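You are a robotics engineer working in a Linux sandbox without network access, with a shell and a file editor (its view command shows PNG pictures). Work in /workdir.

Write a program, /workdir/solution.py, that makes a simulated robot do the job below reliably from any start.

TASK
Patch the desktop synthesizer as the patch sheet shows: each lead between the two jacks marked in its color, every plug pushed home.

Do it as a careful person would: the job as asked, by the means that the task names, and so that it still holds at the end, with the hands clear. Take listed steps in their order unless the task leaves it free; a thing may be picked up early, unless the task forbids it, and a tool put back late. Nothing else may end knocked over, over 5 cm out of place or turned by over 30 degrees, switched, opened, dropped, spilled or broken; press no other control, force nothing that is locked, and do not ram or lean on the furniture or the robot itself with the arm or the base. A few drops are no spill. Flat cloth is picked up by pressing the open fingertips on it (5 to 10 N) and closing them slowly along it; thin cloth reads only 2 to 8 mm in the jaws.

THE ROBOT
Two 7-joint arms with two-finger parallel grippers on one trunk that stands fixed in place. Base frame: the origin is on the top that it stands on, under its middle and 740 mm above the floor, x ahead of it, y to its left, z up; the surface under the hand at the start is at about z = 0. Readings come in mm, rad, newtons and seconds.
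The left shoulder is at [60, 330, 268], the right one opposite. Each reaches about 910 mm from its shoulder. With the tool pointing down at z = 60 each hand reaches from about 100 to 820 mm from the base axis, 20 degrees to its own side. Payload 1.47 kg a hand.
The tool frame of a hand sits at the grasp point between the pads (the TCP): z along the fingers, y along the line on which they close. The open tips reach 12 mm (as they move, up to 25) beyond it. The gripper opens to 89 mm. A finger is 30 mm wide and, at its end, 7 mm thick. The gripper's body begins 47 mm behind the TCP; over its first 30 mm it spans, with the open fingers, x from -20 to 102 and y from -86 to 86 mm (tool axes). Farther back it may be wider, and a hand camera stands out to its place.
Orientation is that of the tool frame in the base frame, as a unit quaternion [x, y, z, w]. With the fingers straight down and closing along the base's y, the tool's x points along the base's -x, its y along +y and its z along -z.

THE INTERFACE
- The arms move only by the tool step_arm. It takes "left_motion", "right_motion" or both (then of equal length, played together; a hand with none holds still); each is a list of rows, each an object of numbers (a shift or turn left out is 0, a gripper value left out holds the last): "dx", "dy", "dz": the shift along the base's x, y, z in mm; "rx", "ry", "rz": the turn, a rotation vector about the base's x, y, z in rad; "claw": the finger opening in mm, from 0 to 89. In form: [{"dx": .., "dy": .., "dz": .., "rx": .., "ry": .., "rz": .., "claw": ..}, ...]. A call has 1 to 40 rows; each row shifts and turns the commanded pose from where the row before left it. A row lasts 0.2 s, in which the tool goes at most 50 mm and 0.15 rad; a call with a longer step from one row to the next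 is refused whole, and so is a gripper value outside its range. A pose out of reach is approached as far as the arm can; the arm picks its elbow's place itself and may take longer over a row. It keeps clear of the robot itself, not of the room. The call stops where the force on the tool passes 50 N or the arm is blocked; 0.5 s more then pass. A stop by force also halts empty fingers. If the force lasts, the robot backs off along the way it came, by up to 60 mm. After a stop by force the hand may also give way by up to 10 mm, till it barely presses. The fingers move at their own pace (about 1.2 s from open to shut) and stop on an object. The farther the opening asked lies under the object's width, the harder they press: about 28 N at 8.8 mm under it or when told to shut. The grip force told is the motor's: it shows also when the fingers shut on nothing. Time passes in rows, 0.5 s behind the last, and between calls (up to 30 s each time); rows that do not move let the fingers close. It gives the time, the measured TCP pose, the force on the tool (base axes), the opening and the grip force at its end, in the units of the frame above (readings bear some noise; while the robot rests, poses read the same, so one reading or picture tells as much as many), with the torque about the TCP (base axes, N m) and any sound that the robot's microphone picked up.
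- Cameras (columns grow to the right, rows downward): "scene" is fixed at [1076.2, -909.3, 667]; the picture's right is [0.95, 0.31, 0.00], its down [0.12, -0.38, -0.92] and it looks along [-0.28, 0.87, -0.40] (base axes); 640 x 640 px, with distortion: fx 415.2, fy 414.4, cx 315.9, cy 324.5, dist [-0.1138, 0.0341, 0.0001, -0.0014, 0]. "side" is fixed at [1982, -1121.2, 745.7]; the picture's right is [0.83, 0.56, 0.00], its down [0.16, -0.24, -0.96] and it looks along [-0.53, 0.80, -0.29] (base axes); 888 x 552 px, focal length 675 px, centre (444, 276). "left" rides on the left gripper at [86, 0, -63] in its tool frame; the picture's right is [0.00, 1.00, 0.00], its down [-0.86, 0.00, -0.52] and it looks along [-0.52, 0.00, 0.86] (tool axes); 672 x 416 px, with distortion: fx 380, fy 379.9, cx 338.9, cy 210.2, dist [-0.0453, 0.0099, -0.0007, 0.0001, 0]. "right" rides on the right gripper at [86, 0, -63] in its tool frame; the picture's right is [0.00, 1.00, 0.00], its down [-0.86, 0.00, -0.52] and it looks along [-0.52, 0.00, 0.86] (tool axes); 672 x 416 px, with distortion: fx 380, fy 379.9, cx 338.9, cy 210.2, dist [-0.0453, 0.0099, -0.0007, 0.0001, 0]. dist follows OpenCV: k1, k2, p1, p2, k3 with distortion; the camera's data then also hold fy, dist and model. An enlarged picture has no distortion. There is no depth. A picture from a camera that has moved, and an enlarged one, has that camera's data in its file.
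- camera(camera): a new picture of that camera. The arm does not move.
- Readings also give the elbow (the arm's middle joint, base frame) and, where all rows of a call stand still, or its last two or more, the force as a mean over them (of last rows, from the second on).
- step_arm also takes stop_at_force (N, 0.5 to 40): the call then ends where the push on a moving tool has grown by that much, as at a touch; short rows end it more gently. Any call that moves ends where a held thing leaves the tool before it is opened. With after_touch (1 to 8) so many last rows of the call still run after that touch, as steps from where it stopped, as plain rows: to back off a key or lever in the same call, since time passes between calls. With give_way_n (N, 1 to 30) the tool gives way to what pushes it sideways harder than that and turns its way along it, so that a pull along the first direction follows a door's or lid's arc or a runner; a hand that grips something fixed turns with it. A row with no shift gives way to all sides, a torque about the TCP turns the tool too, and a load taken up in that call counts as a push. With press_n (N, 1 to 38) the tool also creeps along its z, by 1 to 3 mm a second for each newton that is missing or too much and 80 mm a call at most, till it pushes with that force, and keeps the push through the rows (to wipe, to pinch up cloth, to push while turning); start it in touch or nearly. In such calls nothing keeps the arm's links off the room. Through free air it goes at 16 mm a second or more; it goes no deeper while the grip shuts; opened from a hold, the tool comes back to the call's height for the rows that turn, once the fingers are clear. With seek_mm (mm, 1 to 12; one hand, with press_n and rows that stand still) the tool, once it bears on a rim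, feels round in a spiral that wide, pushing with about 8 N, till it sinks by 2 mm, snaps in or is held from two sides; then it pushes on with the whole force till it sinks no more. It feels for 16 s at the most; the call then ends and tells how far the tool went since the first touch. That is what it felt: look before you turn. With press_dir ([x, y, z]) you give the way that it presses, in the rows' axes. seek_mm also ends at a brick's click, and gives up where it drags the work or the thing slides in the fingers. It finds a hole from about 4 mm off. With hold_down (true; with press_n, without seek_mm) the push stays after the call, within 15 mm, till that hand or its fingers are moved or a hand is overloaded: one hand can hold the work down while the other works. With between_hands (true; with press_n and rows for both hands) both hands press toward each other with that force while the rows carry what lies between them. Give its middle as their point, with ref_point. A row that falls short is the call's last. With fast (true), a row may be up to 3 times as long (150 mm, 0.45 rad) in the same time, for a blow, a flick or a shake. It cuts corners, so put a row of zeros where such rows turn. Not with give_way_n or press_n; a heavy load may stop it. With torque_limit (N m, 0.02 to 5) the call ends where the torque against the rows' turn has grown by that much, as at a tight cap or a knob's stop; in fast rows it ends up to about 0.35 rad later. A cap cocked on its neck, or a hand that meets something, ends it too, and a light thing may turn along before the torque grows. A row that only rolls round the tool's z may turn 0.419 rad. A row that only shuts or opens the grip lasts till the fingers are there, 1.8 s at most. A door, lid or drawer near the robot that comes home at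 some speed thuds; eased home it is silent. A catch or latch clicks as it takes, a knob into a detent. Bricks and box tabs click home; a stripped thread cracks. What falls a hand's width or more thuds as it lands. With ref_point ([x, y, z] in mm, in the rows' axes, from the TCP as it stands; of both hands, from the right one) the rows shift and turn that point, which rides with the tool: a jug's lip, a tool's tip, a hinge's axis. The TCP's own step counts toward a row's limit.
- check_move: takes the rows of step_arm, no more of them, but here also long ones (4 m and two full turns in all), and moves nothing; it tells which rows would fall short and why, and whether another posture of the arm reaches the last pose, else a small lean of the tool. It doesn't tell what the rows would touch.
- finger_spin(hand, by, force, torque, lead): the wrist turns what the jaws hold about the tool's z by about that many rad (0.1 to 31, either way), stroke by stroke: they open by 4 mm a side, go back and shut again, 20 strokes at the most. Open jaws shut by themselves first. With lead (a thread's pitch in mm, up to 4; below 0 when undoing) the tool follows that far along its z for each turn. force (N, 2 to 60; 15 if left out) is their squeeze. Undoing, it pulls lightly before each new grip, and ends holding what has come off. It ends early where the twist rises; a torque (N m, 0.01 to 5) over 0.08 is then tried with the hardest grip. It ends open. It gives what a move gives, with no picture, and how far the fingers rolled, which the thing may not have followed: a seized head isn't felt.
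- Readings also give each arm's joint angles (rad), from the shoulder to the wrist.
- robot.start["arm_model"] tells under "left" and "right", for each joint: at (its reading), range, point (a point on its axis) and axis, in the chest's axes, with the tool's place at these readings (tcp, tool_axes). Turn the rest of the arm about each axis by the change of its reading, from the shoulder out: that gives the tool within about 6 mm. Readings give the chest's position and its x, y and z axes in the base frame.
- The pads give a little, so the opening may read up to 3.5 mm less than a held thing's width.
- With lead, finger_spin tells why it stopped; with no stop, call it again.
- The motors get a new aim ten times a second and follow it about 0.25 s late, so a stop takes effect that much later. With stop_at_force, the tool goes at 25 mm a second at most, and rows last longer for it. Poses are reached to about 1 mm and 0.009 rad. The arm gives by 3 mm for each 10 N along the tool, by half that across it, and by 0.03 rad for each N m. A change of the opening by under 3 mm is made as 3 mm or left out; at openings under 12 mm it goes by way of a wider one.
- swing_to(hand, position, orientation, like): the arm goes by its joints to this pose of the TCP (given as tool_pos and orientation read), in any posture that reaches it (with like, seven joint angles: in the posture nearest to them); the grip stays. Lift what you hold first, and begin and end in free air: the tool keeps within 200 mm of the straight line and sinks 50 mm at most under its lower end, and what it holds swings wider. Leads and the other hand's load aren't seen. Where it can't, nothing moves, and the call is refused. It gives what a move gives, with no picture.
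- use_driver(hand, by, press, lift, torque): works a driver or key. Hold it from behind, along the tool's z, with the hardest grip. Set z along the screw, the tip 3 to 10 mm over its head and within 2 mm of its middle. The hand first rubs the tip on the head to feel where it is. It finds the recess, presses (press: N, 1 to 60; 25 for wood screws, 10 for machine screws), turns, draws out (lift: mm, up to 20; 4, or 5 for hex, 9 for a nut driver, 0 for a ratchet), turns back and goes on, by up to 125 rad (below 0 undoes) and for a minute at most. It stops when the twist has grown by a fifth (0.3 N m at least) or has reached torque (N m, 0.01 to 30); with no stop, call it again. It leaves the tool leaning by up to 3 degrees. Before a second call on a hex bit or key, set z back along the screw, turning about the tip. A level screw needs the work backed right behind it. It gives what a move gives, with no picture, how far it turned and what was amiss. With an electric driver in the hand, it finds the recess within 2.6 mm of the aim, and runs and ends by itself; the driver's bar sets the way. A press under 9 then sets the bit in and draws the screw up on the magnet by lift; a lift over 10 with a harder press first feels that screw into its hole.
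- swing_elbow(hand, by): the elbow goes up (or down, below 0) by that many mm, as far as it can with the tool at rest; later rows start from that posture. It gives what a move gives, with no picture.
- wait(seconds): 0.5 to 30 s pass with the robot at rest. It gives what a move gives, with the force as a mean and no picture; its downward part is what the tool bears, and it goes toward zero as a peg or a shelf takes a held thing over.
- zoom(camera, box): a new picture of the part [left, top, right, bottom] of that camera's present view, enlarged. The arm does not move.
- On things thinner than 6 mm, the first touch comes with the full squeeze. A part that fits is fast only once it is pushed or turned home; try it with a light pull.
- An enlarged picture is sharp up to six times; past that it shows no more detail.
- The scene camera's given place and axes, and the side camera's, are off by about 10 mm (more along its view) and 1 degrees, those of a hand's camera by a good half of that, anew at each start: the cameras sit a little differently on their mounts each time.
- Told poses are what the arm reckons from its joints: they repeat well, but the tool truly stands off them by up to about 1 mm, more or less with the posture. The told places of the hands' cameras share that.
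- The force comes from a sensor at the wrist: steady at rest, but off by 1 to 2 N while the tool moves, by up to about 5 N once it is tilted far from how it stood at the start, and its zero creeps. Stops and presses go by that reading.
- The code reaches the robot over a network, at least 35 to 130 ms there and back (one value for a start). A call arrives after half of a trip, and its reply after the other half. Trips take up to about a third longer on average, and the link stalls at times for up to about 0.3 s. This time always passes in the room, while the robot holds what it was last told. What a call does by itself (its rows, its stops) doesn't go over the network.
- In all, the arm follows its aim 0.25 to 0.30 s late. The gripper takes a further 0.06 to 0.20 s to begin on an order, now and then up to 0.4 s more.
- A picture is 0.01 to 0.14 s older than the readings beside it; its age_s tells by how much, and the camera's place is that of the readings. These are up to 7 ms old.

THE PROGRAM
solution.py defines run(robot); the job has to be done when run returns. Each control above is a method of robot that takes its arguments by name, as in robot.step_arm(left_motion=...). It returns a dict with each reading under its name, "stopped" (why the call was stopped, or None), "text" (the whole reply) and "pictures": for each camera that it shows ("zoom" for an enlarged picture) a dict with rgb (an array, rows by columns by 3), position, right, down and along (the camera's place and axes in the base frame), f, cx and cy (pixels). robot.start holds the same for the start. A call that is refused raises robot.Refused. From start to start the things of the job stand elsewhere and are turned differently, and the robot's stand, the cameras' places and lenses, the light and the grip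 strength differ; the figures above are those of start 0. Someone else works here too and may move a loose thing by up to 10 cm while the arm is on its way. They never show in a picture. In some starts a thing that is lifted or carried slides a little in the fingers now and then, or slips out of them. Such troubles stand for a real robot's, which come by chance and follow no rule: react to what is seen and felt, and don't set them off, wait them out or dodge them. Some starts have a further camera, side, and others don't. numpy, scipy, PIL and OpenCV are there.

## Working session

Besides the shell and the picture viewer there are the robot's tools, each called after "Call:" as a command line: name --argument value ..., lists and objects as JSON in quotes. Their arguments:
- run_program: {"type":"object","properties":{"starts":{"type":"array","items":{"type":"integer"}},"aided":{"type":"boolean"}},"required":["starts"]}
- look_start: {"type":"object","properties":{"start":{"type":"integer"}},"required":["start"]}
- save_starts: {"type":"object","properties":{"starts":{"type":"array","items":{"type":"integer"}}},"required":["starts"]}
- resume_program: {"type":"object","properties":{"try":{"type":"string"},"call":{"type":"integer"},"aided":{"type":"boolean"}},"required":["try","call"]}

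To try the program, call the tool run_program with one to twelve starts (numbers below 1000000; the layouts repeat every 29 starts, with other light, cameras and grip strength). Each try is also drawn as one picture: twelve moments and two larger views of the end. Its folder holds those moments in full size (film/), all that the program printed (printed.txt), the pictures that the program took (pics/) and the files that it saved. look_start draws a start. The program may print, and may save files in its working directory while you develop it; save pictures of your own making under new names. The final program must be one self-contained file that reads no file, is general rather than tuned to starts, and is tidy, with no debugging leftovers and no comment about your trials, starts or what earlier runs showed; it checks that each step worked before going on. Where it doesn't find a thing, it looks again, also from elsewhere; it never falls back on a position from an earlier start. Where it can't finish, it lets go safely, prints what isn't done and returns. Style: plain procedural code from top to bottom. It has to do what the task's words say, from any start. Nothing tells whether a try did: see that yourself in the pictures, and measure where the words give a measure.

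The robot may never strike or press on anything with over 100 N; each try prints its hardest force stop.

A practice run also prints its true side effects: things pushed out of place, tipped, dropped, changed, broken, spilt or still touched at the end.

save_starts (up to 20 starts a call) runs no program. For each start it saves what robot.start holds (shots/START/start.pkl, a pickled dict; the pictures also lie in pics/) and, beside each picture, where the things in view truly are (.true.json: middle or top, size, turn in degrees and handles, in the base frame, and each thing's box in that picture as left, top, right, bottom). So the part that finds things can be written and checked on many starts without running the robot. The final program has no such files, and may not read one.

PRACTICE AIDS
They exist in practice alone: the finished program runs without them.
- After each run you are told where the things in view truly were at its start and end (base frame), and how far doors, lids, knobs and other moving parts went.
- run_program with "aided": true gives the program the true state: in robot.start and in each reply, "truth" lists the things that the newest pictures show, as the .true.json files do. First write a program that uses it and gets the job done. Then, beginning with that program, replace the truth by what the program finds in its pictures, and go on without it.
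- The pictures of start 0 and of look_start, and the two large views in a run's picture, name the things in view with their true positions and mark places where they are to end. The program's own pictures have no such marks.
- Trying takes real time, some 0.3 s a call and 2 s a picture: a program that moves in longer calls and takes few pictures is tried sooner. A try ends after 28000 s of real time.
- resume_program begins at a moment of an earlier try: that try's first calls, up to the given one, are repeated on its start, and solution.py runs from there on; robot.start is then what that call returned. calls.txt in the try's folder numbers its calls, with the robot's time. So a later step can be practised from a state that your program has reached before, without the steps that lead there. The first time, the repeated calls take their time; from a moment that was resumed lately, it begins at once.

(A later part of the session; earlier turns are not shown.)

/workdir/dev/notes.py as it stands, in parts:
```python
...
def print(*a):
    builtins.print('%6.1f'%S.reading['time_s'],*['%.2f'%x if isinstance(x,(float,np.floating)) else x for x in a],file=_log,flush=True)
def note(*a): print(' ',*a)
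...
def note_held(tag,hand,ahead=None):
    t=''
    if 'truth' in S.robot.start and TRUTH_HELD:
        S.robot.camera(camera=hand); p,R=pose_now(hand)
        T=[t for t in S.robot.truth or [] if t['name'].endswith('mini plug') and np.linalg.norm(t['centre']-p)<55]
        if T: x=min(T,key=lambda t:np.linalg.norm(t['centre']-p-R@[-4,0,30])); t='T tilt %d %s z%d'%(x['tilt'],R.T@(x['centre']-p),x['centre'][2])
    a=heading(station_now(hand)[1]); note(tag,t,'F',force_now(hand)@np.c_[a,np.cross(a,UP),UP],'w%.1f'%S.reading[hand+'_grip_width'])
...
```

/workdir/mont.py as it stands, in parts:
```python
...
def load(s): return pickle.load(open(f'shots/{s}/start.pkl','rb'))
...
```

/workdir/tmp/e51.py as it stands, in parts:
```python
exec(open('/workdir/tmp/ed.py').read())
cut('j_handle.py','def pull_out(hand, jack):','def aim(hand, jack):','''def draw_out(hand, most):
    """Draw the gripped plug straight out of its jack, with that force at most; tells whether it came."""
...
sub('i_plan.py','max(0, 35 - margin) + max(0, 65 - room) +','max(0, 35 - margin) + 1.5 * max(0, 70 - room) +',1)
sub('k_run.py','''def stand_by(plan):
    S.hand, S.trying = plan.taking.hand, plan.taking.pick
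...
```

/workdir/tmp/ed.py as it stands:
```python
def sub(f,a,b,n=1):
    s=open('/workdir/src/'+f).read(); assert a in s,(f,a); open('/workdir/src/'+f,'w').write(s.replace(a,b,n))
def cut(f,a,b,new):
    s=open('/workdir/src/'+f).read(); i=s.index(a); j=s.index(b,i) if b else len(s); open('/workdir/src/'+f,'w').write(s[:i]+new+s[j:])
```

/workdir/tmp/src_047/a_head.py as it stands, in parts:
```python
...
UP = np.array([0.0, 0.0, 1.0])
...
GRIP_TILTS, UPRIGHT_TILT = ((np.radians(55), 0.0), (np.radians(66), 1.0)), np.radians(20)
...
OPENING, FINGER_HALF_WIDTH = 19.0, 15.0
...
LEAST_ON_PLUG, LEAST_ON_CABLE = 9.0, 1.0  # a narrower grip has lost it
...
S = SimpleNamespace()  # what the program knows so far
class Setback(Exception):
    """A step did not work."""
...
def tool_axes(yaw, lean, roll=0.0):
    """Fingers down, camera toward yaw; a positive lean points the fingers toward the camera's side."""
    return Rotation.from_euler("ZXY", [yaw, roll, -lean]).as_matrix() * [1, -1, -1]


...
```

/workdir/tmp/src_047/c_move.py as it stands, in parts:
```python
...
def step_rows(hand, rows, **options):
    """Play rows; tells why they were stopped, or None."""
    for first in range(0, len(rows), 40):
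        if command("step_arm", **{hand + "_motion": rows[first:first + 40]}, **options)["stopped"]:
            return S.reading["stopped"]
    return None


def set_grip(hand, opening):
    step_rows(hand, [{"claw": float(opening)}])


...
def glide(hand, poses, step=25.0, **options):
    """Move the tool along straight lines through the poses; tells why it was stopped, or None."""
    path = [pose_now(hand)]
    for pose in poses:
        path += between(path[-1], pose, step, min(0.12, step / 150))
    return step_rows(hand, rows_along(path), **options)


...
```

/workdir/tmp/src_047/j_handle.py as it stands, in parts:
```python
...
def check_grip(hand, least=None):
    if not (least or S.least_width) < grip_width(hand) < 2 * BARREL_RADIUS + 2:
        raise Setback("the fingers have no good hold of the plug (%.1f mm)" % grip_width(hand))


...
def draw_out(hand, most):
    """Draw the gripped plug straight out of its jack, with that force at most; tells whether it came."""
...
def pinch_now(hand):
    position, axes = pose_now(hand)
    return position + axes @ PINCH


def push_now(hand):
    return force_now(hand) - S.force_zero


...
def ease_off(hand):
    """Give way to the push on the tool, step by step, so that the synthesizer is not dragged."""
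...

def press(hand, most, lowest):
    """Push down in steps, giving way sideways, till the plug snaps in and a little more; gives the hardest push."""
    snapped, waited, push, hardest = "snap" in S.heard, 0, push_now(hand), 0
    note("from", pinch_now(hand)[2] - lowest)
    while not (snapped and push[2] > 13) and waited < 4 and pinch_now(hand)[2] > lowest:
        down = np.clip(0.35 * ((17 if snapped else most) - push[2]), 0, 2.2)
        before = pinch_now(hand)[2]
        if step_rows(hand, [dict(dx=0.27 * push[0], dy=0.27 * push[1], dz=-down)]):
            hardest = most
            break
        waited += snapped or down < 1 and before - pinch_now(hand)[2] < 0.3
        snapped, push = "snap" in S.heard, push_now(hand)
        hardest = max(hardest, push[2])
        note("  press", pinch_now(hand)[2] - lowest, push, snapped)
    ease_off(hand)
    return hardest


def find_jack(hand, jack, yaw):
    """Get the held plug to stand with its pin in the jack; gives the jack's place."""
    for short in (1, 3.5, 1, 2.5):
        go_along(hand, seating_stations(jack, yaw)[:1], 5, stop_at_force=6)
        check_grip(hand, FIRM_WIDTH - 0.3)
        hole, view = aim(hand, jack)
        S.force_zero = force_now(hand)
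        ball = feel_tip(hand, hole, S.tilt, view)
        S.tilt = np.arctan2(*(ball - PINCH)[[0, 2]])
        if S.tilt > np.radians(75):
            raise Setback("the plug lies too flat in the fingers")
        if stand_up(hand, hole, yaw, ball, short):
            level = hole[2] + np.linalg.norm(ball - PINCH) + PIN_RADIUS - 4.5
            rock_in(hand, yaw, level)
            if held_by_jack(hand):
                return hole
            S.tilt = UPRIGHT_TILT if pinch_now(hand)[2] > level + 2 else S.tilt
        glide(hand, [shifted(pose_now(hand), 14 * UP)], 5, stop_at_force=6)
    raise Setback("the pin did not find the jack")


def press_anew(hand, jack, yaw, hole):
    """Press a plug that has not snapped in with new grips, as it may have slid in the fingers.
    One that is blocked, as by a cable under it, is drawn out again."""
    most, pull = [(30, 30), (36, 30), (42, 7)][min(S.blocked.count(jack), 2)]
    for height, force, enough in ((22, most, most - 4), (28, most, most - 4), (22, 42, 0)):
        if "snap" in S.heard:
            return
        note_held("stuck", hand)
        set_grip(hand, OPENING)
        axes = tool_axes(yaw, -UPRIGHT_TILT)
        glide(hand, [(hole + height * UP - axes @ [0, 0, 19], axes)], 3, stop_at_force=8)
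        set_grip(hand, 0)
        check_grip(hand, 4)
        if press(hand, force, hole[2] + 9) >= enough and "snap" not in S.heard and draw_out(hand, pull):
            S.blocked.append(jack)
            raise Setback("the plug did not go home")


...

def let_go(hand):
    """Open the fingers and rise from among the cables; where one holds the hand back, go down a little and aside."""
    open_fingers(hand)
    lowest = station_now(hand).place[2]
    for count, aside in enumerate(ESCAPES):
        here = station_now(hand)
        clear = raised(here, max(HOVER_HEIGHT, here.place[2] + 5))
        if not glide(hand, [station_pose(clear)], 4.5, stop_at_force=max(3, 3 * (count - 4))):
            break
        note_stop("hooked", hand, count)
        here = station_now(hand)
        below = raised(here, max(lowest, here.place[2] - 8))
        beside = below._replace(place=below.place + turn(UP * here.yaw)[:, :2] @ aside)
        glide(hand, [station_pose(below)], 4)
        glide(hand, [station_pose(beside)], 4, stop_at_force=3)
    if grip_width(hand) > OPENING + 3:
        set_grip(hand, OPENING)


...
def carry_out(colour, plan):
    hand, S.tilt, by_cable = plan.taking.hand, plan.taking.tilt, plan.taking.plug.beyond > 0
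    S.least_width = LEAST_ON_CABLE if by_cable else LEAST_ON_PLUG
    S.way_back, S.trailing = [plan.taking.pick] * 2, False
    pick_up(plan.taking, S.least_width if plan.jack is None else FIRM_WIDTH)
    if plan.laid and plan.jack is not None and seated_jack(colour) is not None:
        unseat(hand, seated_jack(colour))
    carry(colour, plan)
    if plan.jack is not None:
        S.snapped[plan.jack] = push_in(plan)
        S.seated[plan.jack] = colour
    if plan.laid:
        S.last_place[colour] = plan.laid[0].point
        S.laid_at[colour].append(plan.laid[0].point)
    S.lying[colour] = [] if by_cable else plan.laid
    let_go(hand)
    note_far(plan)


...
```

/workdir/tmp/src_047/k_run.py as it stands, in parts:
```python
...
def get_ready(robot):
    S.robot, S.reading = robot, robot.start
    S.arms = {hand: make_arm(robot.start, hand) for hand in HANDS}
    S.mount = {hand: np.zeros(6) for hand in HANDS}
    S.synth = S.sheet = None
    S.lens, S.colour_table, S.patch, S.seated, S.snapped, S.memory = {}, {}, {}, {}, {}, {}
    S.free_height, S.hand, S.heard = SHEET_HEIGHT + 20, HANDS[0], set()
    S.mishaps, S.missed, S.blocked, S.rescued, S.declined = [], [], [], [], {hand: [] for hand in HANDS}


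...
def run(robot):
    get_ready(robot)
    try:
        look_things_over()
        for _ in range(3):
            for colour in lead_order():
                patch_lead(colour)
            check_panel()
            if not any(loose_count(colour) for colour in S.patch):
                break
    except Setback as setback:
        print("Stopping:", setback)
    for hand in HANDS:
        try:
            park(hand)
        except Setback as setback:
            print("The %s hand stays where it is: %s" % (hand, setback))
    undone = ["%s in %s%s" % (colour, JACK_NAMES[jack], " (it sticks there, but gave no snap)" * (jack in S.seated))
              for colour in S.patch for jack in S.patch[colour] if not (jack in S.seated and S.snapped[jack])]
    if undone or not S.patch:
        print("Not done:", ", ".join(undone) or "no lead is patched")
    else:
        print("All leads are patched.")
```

View /workdir/tmp/m.png

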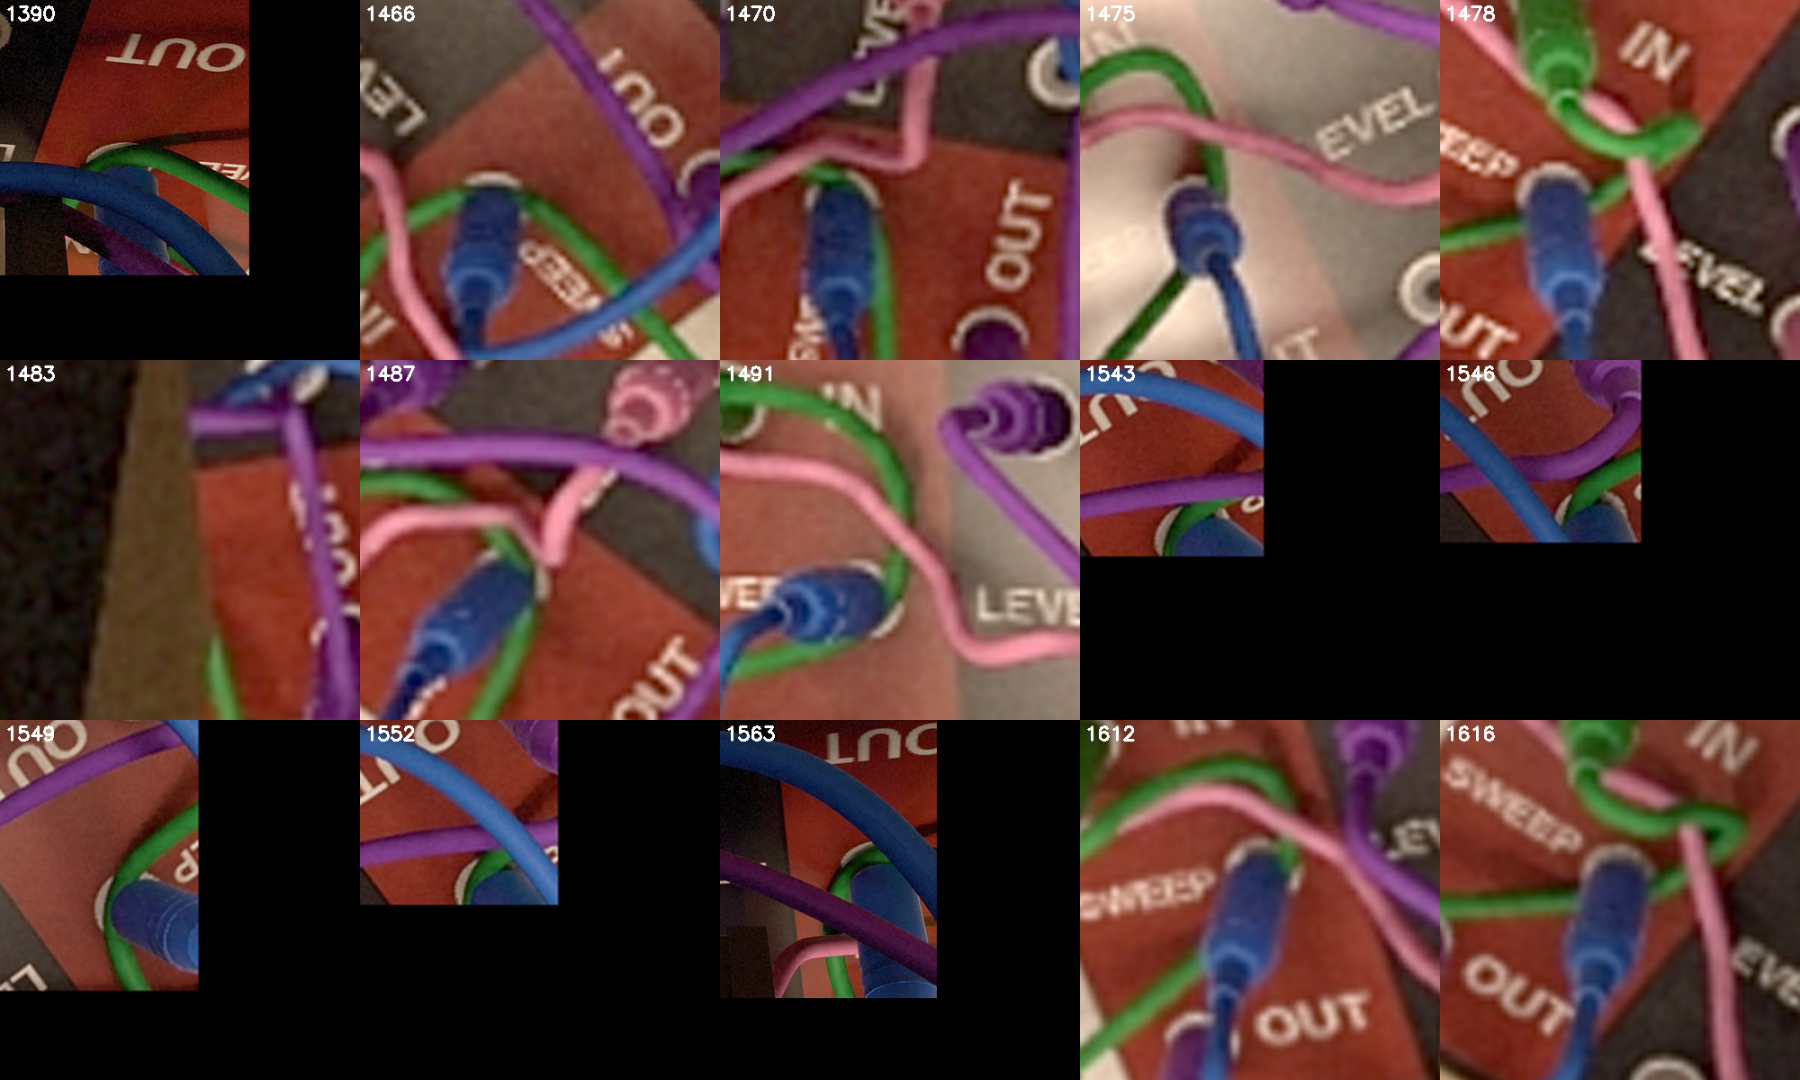

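```bash
cd /workdir && grep -h TRUTH runs/04[13]_start*/log.txt | grep -E ":(59|6[0-9])\.0" | cut -c1-200; grep -h TRUTH runs/041_start387/log.txt; python3 - <<'E'
import pickle,numpy as np
rows=pickle.load(open('tmp/press.pkl','rb'))
out=[]
for r in rows:
    seq=r['seq']
    k=[i for i,x in enumerate(seq) if x[0]!='F' and x[2]]
    if not k: continue
    k=k[0]; f=max(i for i in range(k) if seq[i][0]=='F')
    e=k
    while e+1<len(seq) and seq[e+1][0]!='F': e+=1
    h=[seq[f][1]]+[x[0] for x in seq[f+1:e+1]]; F=[0]+[x[1] for x in seq[f+1:e+1]]; k-=f
    j1=h[k-1]-h[k]; j2=h[max(k-2,0)]-h[-1]; j3=h[k-1]-h[-1]
    out.append((j1,j3,j2,F[k-1],F[k],max(F[:k+1]),h[0]-h[-1],r['f'],r['t'],r['stuck'],' '.join('%.1f/%d'%(a,b)+'*'*(i>=k) for i,(a,b) in enumerate(zip(h,F)))))
A=np.array([o[:7] for o in out]); print(len(A))
for i,n in enumerate('j1 j3 j2 Fbefore Fat Fmax total'.split()): print(n,np.percentile(A[:,i],[0,1,5,25,50,75,95,99,100]).round(1))
for o in sorted(out,key=lambda o:o[2])[:14]: print('%.1f %.1f %.1f'%o[:3],o[7],o[8],o[9],o[10][-110:])
print()
for o in sorted(out,key=lambda o:-o[4])[:10]: print('%.1f %.1f %.1f'%o[:3],o[7],o[8],o[9],o[10][-110:])
E
```

```text
2711.5   TRUTH 10 re1:58.0 re2:57.0 ye3:57.0 or4:57.0 or5:57.0 gr7:57.0 ye8:57.0 gr10:57.0 bl11:60.0 bl17:57.0
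2457.7   TRUTH 10 re1:57.0 re2:57.0 ye3:60.0 or4:57.0 or5:57.0 gr7:57.0 ye8:57.0 gr10:57.0 bl11:57.0 bl17:57.0
2711.5   TRUTH 10 re1:58.0 re2:57.0 ye3:57.0 or4:57.0 or5:57.0 gr7:57.0 ye8:57.0 gr10:57.0 bl11:60.0 bl17:57.0
384
j1 [0.8 1.4 1.5 2.  2.8 3.6 4.3 4.9 7.2]
j3 [0.8 1.4 1.6 2.1 3.1 3.9 4.4 4.9 7.2]
j2 [ 1.8  3.   3.5  4.1  4.4  4.8  5.3  6.6 10.3]
Fbefore [ 7.5  7.8  8.7 11.7 15.  18.7 23.  26.  40.7]
Fat [ 7.6  8.   8.8 11.4 14.1 16.2 18.9 21.  39.5]
Fmax [ 7.8  8.1  9.3 12.4 16.  19.2 23.5 26.3 40.9]
total [ 4.   6.7  8.1  9.8 10.7 11.7 12.9 13.9 16.2]
1.7 1.7 1.8 041_start387 2405.9 1 /13 4.7/17 4.4/21 4.3/22 4.2/28 4.0/32 3.7/35 3.0/38 2.9/38 2.4/40 2.3/39 1.2/40 0.7/40 0.3/40 0.2/40 -1.5/39*
1.6 1.6 2.8 043_start389 2758.9 0 16.7/0 15.8/3 14.6/5 12.7/6 11.6/9 10.3/13 9.1/15 7.5/16*
1.4 1.4 3.0 041_start387 2320.4 0 15.3/0 13.5/4 11.8/4 10.9/7 10.0/9 8.5/14 7.0/13 5.6/13*
1.6 1.6 3.0 043_start399 1984.8 0 15.4/0 14.7/3 12.7/3 12.1/8 10.8/10 9.0/11 7.6/11 6.0/14*
2.2 2.2 3.0 043_start389 1917.1 0 16.3/0 15.0/3 14.4/5 12.0/4 11.2/8 10.7/9 10.1/12 9.7/14 8.9/16 8.1/20 5.8/16*
2.6 2.6 3.0 041_start380 1599.5 0 15.2/0 15.4/3 14.4/5 12.0/5 11.5/5 11.1/8 10.3/12 9.9/13 9.4/15 9.0/17 6.4/15*
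1.7 1.7 3.1 043_start389 2354.9 0 15.4/0 14.9/4 13.1/4 11.7/5 10.8/9 10.0/12 8.4/13 7.0/13 5.3/15*
2.9 2.9 3.1 041_start387 862.4 0 15.2/0 14.1/3 12.9/5 12.5/7 9.8/6 9.4/10 8.9/12 8.4/15 8.1/18 7.9/19 5.0/17*
1.5 1.5 3.1 043_start396 558.1 0 14.8/0 14.4/3 13.3/4 11.4/4 10.2/8 9.4/11 8.5/13 6.8/14 5.4/14*
2.7 2.7 3.2 041_start387 2581.5 0 17.3/0 16.6/3 14.3/5 12.9/6 12.5/9 11.2/14 10.7/16 8.0/15*
0.8 0.8 3.2 043_start399 1877.5 0 14.1/0 14.0/5 12.1/6 11.2/7 10.3/11 9.4/14 8.9/16 6.4/16 5.7/16*
2.9 2.9 3.2 041_start388 1932.5 0 15.6/0 14.5/4 14.1/5 11.7/4 10.4/8 10.0/10 9.6/13 8.9/15 8.6/17 5.7/15*
2.0 2.0 3.2 043_start398 580.8 0 13.6/0 13.7/3 10.7/5 10.3/6 9.8/9 8.9/12 7.7/13 5.7/13*
2.9 2.9 3.3 041_start379 479.8 0 15.1/0 15.1/3 14.3/5 12.6/5 11.2/6 10.8/8 10.2/11 9.7/13 9.4/14 9.1/16 8.7/18 5.8/16*

1.7 1.7 1.8 041_start387 2405.9 1 /13 4.7/17 4.4/21 4.3/22 4.2/28 4.0/32 3.7/35 3.0/38 2.9/38 2.4/40 2.3/39 1.2/40 0.7/40 0.3/40 0.2/40 -1.5/39*
4.1 4.1 4.1 041_start380 782.8 0 14.3/0 13.7/2 13.0/5 11.9/7 9.6/5 9.2/10 9.1/12 8.5/15 8.5/16 8.1/19 7.4/21 6.5/23 6.5/25 2.4/21*
3.3 3.3 3.4 041_start388 2157.3 0 14.0/0 13.7/6 11.6/5 10.5/8 10.0/12 10.0/14 9.6/18 9.1/22 8.3/25 8.2/27 4.9/21*
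4.9 4.9 5.7 041_start386 456.6 0 14.1/0 14.0/2 13.8/5 13.8/6 13.2/8 10.7/7 10.7/10 10.6/13 10.6/16 9.8/16 9.5/18 8.8/21 7.9/21 3.0/21*
2.9 2.9 4.3 041_start378 1553.3 0 14.7/0 14.8/2 14.8/6 13.2/6 11.7/7 11.3/10 10.8/13 10.2/16 9.8/18 9.3/20 7.9/21 5.0/20*
1.8 1.8 4.6 043_start393 310.9 0 16.6/0 16.1/4 15.1/8 13.5/5 12.1/16 11.8/23 11.1/25 10.2/20 8.8/27 8.6/26 7.1/26 4.3/14 2.5/20*
1.5 1.5 4.7 041_start379 2120.9 0 15.5/0 14.8/3 14.3/6 13.8/8 11.5/8 10.7/10 10.7/13 10.6/16 9.5/18 8.0/20 4.9/17 3.4/20*
4.2 4.2 5.6 041_start379 804.4 0 16.5/0 15.5/2 14.7/6 14.0/9 11.6/7 11.5/12 11.3/15 11.0/18 9.8/21 9.5/24 8.1/26 3.9/19*
4.5 4.5 5.1 041_start379 1241.2 0 16.3/0 15.8/3 14.6/6 14.0/8 11.6/7 11.7/11 11.4/14 10.6/17 10.0/22 9.4/24 7.7/24 7.2/26 6.0/26 5.4/27 0.9/19*
4.1 4.1 4.8 041_start387 562.8 0 15.8/0 15.3/3 13.9/6 11.4/5 10.7/7 10.2/11 9.9/15 9.6/18 8.9/21 8.3/23 4.1/19*
```

```bash
cd /workdir && python3 - <<'E'
exec(open('tmp/ed.py').read())
cut('j_handle.py','def press(hand, most, lowest):','def find_jack(','''def press(hand, most, lowest):
    """Push down in steps, giving way sideways, till the plug snaps in and a little more.  Gives the hardest push and
    whether the plug is home: then it jumps and the push drops as it snaps, which it doesn't if it sits on a cable."""
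    snapped, waited, push, hardest = "snap" in S.heard, 0, push_now(hand), 0
    heights, dropped = [pinch_now(hand)[2] + snapped * LEAST_JUMP] * 2, snapped
    note("from", pinch_now(hand)[2] - lowest)
    while not (snapped and push[2] > 13) and waited < 4 and pinch_now(hand)[2] > lowest:
        down = np.clip(0.35 * ((17 if snapped else most) - push[2]), 0, 2.2)
        before = pinch_now(hand)[2]
        stopped = step_rows(hand, [dict(dx=0.27 * push[0], dy=0.27 * push[1], dz=-down)])
        waited += snapped or down < 1 and before - pinch_now(hand)[2] < 0.3
        push = push_now(hand)
        if not snapped:
            snapped, dropped = "snap" in S.heard, push[2] < max(23.5, hardest - 3)
            heights.append(before)
        hardest = most if stopped else max(hardest, push[2])
        note("  press", pinch_now(hand)[2] - lowest, push, snapped)
        if stopped:
            break
    home = snapped and dropped and heights[-2] - pinch_now(hand)[2] >= LEAST_JUMP
    ease_off(hand)
    return hardest, home


''')
cut('j_handle.py','def press_anew(','def let_go(','''def grip_anew(hand, place, yaw):
    """Take the standing plug again, with the ends of the fingers at the place."""
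    note_held("stuck", hand)
    set_grip(hand, OPENING)
    axes = tool_axes(yaw, -UPRIGHT_TILT)
    glide(hand, [(place - axes @ [0, 0, 19], axes)], 3, stop_at_force=8)
    set_grip(hand, 0)
    check_grip(hand, 4)


def push_in(plan):
    """Put the held plug into the jack and press it home, with a new grip if it slides in the fingers.
    One that is blocked, as by a cable under it, is drawn out again, so that the cable can spring away.
    Tells whether it went home; if not, it sticks there all the same."""
    hand, S.trying = plan.taking.hand, plan.mark
    S.heard.discard("snap")
    hole = find_jack(hand, plan.jack, plan.yaw)
    hardest, home = press(hand, 30, hole[2] + 13)
    blocks = S.blocked.count(plan.jack)
    most = min(42, 30 + 4 * blocks)
    for height, force, enough in ((22, most, most - 4), (28, most, most - 4), (22, 42, 0)):
        if home or "snap" in S.heard and blocks > 3:
            break
        grip_anew(hand, hole + height * UP, plan.yaw)
        if "snap" not in S.heard:
            hardest, home = press(hand, force, hole[2] + 9)
        if not home and ("snap" in S.heard or hardest >= enough) and draw_out(hand, 7 if blocks > 3 else 32):
            S.blocked.append(plan.jack)
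            raise Setback("the plug did not go home")
    return home


''')
sub('j_handle.py','S.snapped[plan.jack] = push_in(plan)','S.home[plan.jack] = push_in(plan)')
sub('k_run.py','S.seated, S.snapped, S.memory','S.seated, S.home, S.memory')
sub('k_run.py','S.snapped[jack]','S.home[jack]')
sub('k_run.py','" (it sticks there, but gave no snap)"','" (it sticks there, but not fully)"')
E
grep -n "snapped" src/*.py dev/*.py | grep -v "j_handle" ; grep -n "FIRM_WIDTH\|LEAST_ON" src/a_head.py; sed -n 1,144p src/a_head.py
```

```text
dev/res.py:10:    S.snapped={j:True for j in S.seated}; S.free_height=ARCH_HEIGHT
84:FIRM_WIDTH = 10.75  # a narrower grip has only the barrel's upper side
85:LEAST_ON_PLUG, LEAST_ON_CABLE = 9.0, 1.0  # a narrower grip has lost it
"""Patch the desktop synthesizer as its patch sheet shows.

Lengths are in mm.  The synthesizer's frame has u along the modules and v toward its back.
"""
from collections import namedtuple
from itertools import combinations, product
from types import SimpleNamespace

import cv2
import numpy as np
from scipy.optimize import least_squares, linear_sum_assignment
from scipy.spatial.transform import Rotation

HANDS = ("left", "right")
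UP = np.array([0.0, 0.0, 1.0])

# The synthesizer: eight modules side by side, with their jacks as (name, u, v).
MODULES = [("CLOCK", "HALF", None, "OUT"), ("STEPS", "CLOCK", "GATE", "PITCH"),
           ("VOICE", "PITCH", "PULSE", "RAMP"), ("SHAPER", "GATE", None, "OUT"),
           ("FILTER", "IN", "SWEEP", "OUT"), ("AMP", "IN", "LEVEL", "OUT"),
           ("WOBBLE", "RATE", None, "OUT"), ("DELAY", "IN", None, "OUT")]
MODULE_RGB = np.array([(215, 210, 205), (30, 30, 32), (205, 170, 100), (215, 210, 205),
                       (135, 30, 30), (30, 30, 32), (30, 110, 120), (160, 180, 200)], float)
JACK_SLOTS = [(module, row) for module in range(8) for row in range(3) if MODULES[module][row + 1]]
JACK_NAMES = [MODULES[module][0] + " " + MODULES[module][row + 1] for module, row in JACK_SLOTS]
JACKS = np.array([(-200 + 54 * module + 22 * (row == 1), 8 - 32 * row, 0) for module, row in JACK_SLOTS], float)
SYNTH_HALF = np.array([225.0, 80.0])
PANEL_HEIGHT = 50.0
KNOB_V, KNOB_RADIUS, KNOB_HEIGHT = 41.0, 7.5, 12.0  # two on each module, 13 mm from its middle

# The sheet on its easel, and where on its face the panel is drawn.
SHEET_HALF_WIDTH, SHEET_DEPTH, SHEET_HEIGHT = 210.0, 156.0, 265.0
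SHEET_LEAN = np.radians(60)
DRAWING_SCALE, DRAWING_MIDDLE = 0.921, 211.0

# The colours of dots and leads, as shares of the paper's white.
COLOURS = dict(red=(0.75, 0.13, 0.07), orange=(0.95, 0.49, 0.06), yellow=(0.98, 0.87, 0.07),
               green=(0.18, 0.70, 0.24), blue=(0.14, 0.38, 0.90), purple=(0.48, 0.20, 0.72),
               pink=(0.95, 0.49, 0.72), white=(1.0, 1.0, 1.0))
UNMARKED = (0.13, 0.12, 0.10)
BACKGROUNDS = [(0.79, 0.67, 0.50), (0.79, 0.62, 0.38), (0.18, 0.18, 0.19), (0.1, 0.1, 0.1)]  # wood, its shade, felt, black

# A lead: a cable between two plugs.  A plug's point is where it is gripped, its axis points to its tip.
CABLE_LENGTH, TRACE_STEP, LEAST_HEIGHT = 250.0, 8.0, 6.0
BARREL_RADIUS, PIN_RADIUS, PIN_LENGTH, POINT_TO_TIP, POINT_TO_CABLE = 5.5, 1.75, 14.0, 27.0, 22.0
LEAD_LENGTH = CABLE_LENGTH + 2 * POINT_TO_CABLE
LOOSE_END_REACH, LOOSE_END_DIP = 215.0, np.radians(17)  # how the other plug lies when one is seated
HANGS_BEHIND, HANGS_BELOW = 65.0, 285.0  # where its tip hangs from the fingertips
BOARD_HEIGHT, BOARD_LENGTH, BOARD_MARGINS = 8.5, 370.0, (38.0, 13.0)  # beyond a plug's point, and beside it

# Points of the tool, and a held plug's tilt from the fingers' way: as picked (each with a cost), and once it stands.
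FINGERTIPS, PINCH, PINCH_TO_TIP = np.array([0.0, 0.0, 25.0]), np.array([-11.0, 0.0, 22.0]), 32.0
GRIP_TILTS, UPRIGHT_TILT = ((np.radians(55), 0.0), (np.radians(66), 1.0)), np.radians(20)
ROLLS = (0.0, 0.3, -0.3, 0.6, -0.6)  # of a grip round the plug
JACK_YAWS = np.radians(np.arange(0, 360, 20))
HOPELESS = 8.0

# An arm as capsules (link, from, to, radius), for the right arm upright, from its shoulder.
ARM_CAPSULES = [
    (0, (0, 0, -268), (0, 0, -240), 62), (0, (0, 0, -215), (0, 0, -110), 52), (1, (0, 0, -75), (0, 0, -35), 50),
    (1, (0, -18, 0), (0, 70, 0), 52), (2, (0, 72, 35), (0, 72, 100), 54), (2, (0, 35, 107), (0, -10, 115), 52),
    (3, (0, 0, 155), (0, 0, 200), 48), (3, (17, 0, 231), (35, 0, 262), 48), (3, (52, 25, 293), (52, -70, 293), 48),
    (4, (33, -78, 318), (-25, -78, 395), 46), (4, (-25, -39, 402), (-25, 0, 410), 46),
    (5, (-25, 0, 445), (-25, 0, 510), 45), (5, (-25, -35, 540), (-25, -70, 590), 38),
    (6, (-25, -65, 635), (-25, 35, 635), 42), (6, (-63, 0, 635), (-101, 0, 615), 42),
    (6, (-101, 0, 650), (-101, 0, 730), 44)]
# A nearly shut gripper with its camera, as spheres (x, y, z, radius) in the tool frame.
FINGER_SPHERES = [(x, y, z, 7.5) for x in (-7.5, 7.5) for y in (-11, 11) for z in (16, 3, -10)]
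FINGER_SPHERES += [(x, y, 23.2, 1.5) for x in (-13.5, 13.5) for y in (-15, 15)]
GRIPPER_SPHERES = [(0, -18, -28, 17), (0, 18, -28, 17), (0, -22, -64, 26), (0, 22, -64, 26), (0, -18, -95, 32),
                   (0, 18, -95, 32), (0, 0, -130, 44), (-44, 0, -98, 26), (89, 0, -79, 22), (60, 0, -102, 13)]
MAST_SPHERES = [(0, 0, 30, 48)] + [(-105 * k / 22, 0, 35 * k, 26) for k in range(2, 22)] + [(-105, 0, 770, 65)]
FOOT_RADIUS, FOOT_ROOM = 63.0, 150.0  # an arm's foot, and how far the jacks should be from its middle
LINK_MARGIN, GRIPPER_MARGIN, LIMIT_MARGIN = 14.0, 4.0, 0.07
SELF_MARGIN, FINGER_SWEEP = 16.0, 10.0  # the robot keeps about this far from itself, and farther beside its fingers
CLUTTER_HEIGHT = 98.0
ARCH_HEIGHT, HOVER_HEIGHT = 190.0, 215.0
PARKED = np.array([0.8, -0.1, -1.7, 1.7, 0.1, 1.44, 0.0])  # high up and out to the arm's own side

SEARCH_PLACES = [(-300, -70), (300, -70), (0, -170), (0, 0), (-300, -280), (300, -280), (-450, 60), (450, 60)]  # u, v
ESCAPES = [(-30, 0), (-30, 0), (0, 35), (0, -70), (80, 35), (0, 40), (-40, -80), (-40, 40), (0, 0)]  # ahead, aside
PLAIN, FAINT = 0.65, 0.3  # how well a seated plug shows
OPENING, FINGER_HALF_WIDTH = 19.0, 15.0
FIRM_WIDTH = 10.75  # a narrower grip has only the barrel's upper side
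LEAST_ON_PLUG, LEAST_ON_CABLE = 9.0, 1.0  # a narrower grip has lost it

Station = namedtuple("Station", "place yaw lean roll", defaults=[0.0, 0.0])  # the fingertips and the tool's angles
S = SimpleNamespace()  # what the program knows so far


class Setback(Exception):
    """A step did not work."""


# ---------------------------------------------------------------- geometry

def unit(v):
    return v / (np.linalg.norm(v, axis=-1, keepdims=True) + 1e-12)


def turn(vector):
    return Rotation.from_rotvec(vector).as_matrix()


def heading(yaw):
    return np.stack([np.cos(yaw), np.sin(yaw), np.zeros_like(yaw, float)], -1)


def yaw_of(v):
    return np.arctan2(v[..., 1], v[..., 0])


def wrap(angle):
    return (angle + np.pi) % (2 * np.pi) - np.pi


def frame(origin, yaw):
    return SimpleNamespace(origin=np.array(origin, float), yaw=yaw, axes=turn(UP * yaw))


def to_base(f, points):
    return np.asarray(points, float) @ f.axes.T + f.origin


def to_frame(f, points):
    return (np.asarray(points, float) - f.origin) @ f.axes


def tool_axes(yaw, lean, roll=0.0):
    """Fingers down, camera toward yaw; a positive lean points the fingers toward the camera's side."""
    return Rotation.from_euler("ZXY", [yaw, roll, -lean]).as_matrix() * [1, -1, -1]


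def between(start, end, step=20.0, step_angle=0.08):
    """Poses (position, axes) in even steps from start (left out) to end."""
    shift = end[0] - start[0]
    spin = Rotation.from_matrix(end[1] @ start[1].T).as_rotvec()
    n = int(max(1, np.ceil(np.linalg.norm(shift) / step), np.ceil(np.linalg.norm(spin) / step_angle)))
    return [(start[0] + shift * k / n, turn(spin * k / n) @ start[1]) for k in range(1, n + 1)]


def shifted(pose, shift):
    return pose[0] + shift, pose[1]
```

```bash
cd /workdir && python3 - <<'E'
exec(open('tmp/ed.py').read())
cut('j_handle.py','def press(hand, most, lowest):','def find_jack(','''def press(hand, most, lowest):
    """Push down in steps, giving way sideways, till the plug snaps in and a little more.  Gives the hardest push, and
    whether the plug is home: as it snaps it then jumps and the push eases, unlike one that sits on a cable."""
    snapped, waited, push, hardest = "snap" in S.heard, 0, push_now(hand), 0
    heights, eased = [np.inf if snapped else pinch_now(hand)[2]] * 2, snapped
    note("from", pinch_now(hand)[2] - lowest)
    while not (snapped and push[2] > 13) and waited < 4 and pinch_now(hand)[2] > lowest:
        down = np.clip(0.35 * ((17 if snapped else most) - push[2]), 0, 2.2)
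        before = pinch_now(hand)[2]
        if step_rows(hand, [dict(dx=0.27 * push[0], dy=0.27 * push[1], dz=-down)]):
            hardest = most
            break
        waited += snapped or down < 1 and before - pinch_now(hand)[2] < 0.3
        push = push_now(hand)
        if not snapped:
            snapped, eased = "snap" in S.heard, push[2] < max(23.5, hardest - 3)
            heights.append(before)
        hardest = max(hardest, push[2])
        note("  press", pinch_now(hand)[2] - lowest, push, snapped)
    home = snapped and eased and heights[-2] - pinch_now(hand)[2] > LEAST_JUMP
    ease_off(hand)
    return hardest, home


''')
sub('a_head.py','LEAST_ON_PLUG, LEAST_ON_CABLE = 9.0, 1.0  # a narrower grip has lost it\n','LEAST_ON_PLUG, LEAST_ON_CABLE = 9.0, 1.0  # a narrower grip has lost it\nLEAST_JUMP = 2.3  # of a plug that snaps home\n')
E
sed -i 's/S.snapped=/S.home=/' dev/res.py
./b.sh && cat > tmp/tidy.py <<'E'
import ast,re,builtins
src=open('/workdir/solution.py').read()
tree=ast.parse(src)
names=[n.name for n in tree.body if isinstance(n,(ast.FunctionDef,ast.ClassDef))]
for n in tree.body:
    if isinstance(n,ast.Assign):
        for t in n.targets:
            names+= [x.id for x in ast.walk(t) if isinstance(x,ast.Name)]
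for n in names:
    if len(re.findall(r'\b'+n+r'\b',src))<2: print('unused',n)
defined=set(names)|set(dir(builtins))
for n in ast.walk(tree):
    if isinstance(n,(ast.Import,ast.ImportFrom)):
        defined|={a.asname or a.name.split('.')[0] for a in n.names}
for f in tree.body:
    if isinstance(f,ast.FunctionDef):
        loc=set()
        for n in ast.walk(f):
            if isinstance(n,ast.Name) and isinstance(n.ctx,ast.Store): loc.add(n.id)
            if isinstance(n,ast.arg): loc.add(n.arg)
            if isinstance(n,ast.FunctionDef): loc.add(n.name)
            if isinstance(n,ast.ExceptHandler) and n.name: loc.add(n.name)
        used={n.id for n in ast.walk(f) if isinstance(n,ast.Name) and isinstance(n.ctx,ast.Load)}
        for u in used-loc-defined: print('undefined',f.name,u)
        for u in loc-used-{f.name,'_'}: print('unused local',f.name,u)
st={n.attr for n in ast.walk(tree) if isinstance(n,ast.Attribute) and isinstance(n.value,ast.Name) and n.value.id=='S' and isinstance(n.ctx,ast.Store)}
ld={n.attr for n in ast.walk(tree) if isinstance(n,ast.Attribute) and isinstance(n.value,ast.Name) and n.value.id=='S' and isinstance(n.ctx,ast.Load)}
print('S unset',ld-st,'S unread',st-ld,'long',sum(len(l)>130 for l in src.split('\n')))
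E
python3 tmp/tidy.py
cat > tmp/tp.py <<'E'
import pickle,numpy as np,importlib.util
sp=importlib.util.spec_from_file_location('sol','/workdir/solution.py'); m=importlib.util.module_from_spec(sp); sp.loader.exec_module(m)
rows=pickle.load(open('/workdir/tmp/press.pkl','rb')); n=good=0
for r in rows:
    seq=r['seq']; k=[i for i,x in enumerate(seq) if x[0]!='F' and x[2]]
    if not k: continue
    f=max(i for i in range(k[0]) if seq[i][0]=='F'); steps=[(seq[f][1],0,False)]+seq[f+1:]; at=[0]
    m.S.heard=set()
    def step(hand,rows):
        at[0]=min(at[0]+1,len(steps)-1)
        if steps[at[0]][2]: m.S.heard.add('snap')
    m.step_rows=step; m.ease_off=lambda h:None
    m.pinch_now=lambda h:np.array([0,0,steps[at[0]][0]]); m.push_now=lambda h:np.array([0,0,steps[at[0]][1]])
    hardest,home=m.press('left',42 if r['stuck'] else 30,-4)
    n+=1; good+=home
    if not home: print('not home:',r['f'],r['t'],hardest)
print(n,good)
E
python3 tmp/tp.py; grep -n "def step_rows" -A16 src/c_move.py; grep -n "def command" -A22 src/*.py | cut -d- -f3-
```

```text
S unset set() S unread set() long 0
not home: 041_start387 2405.9 40.9
384 383
33:def step_rows(hand, rows, **options):
34-    """Play rows; tells why they were stopped, or None."""
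35-    for first in range(0, len(rows), 40):
36-        if command("step_arm", **{hand + "_motion": rows[first:first + 40]}, **options)["stopped"]:
37-            return S.reading["stopped"]
38-    return None
39-
40-
41-def set_grip(hand, opening):
42-    step_rows(hand, [{"claw": float(opening)}])
43-
44-
45-def rows_along(path):
46-    return [dict(zip(("dx", "dy", "dz", "rx", "ry", "rz"),
47-                     np.r_[b[0] - a[0], Rotation.from_matrix(b[1] @ a[1].T).as_rotvec()].tolist()))
48-            for a, b in zip(path, path[1:])]
49-
src/c_move.py:28:def command(name, **arguments):
    S.reading = ask(name, **arguments)
    return S.reading


def step_rows(hand, rows, **options):
    """Play rows; tells why they were stopped, or None."""
    for first in range(0, len(rows), 40):
        if command("step_arm", **{hand + "_motion": rows[first:first + 40]}, **options)["stopped"]:
            return S.reading["stopped"]
    return None


def set_grip(hand, opening):
    step_rows(hand, [{"claw": float(opening)}])


def rows_along(path):
    return [dict(zip(("dx", "dy", "dz", "rx", "ry", "rz"),
                     np.r_[b[0] - a[0], Rotation.from_matrix(b[1] @ a[1].T).as_rotvec()].tolist()))
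            for a, b in zip(path, path[1:])]
```

```bash
cd /workdir && rm -rf tmp/src_048 && cp -r src tmp/src_048 && cp solution.py tmp/final_048.py && md5sum solution.py
```

```text
9d103d0c0a9d8e2a4cf02ddd0b6fce01  solution.py
```

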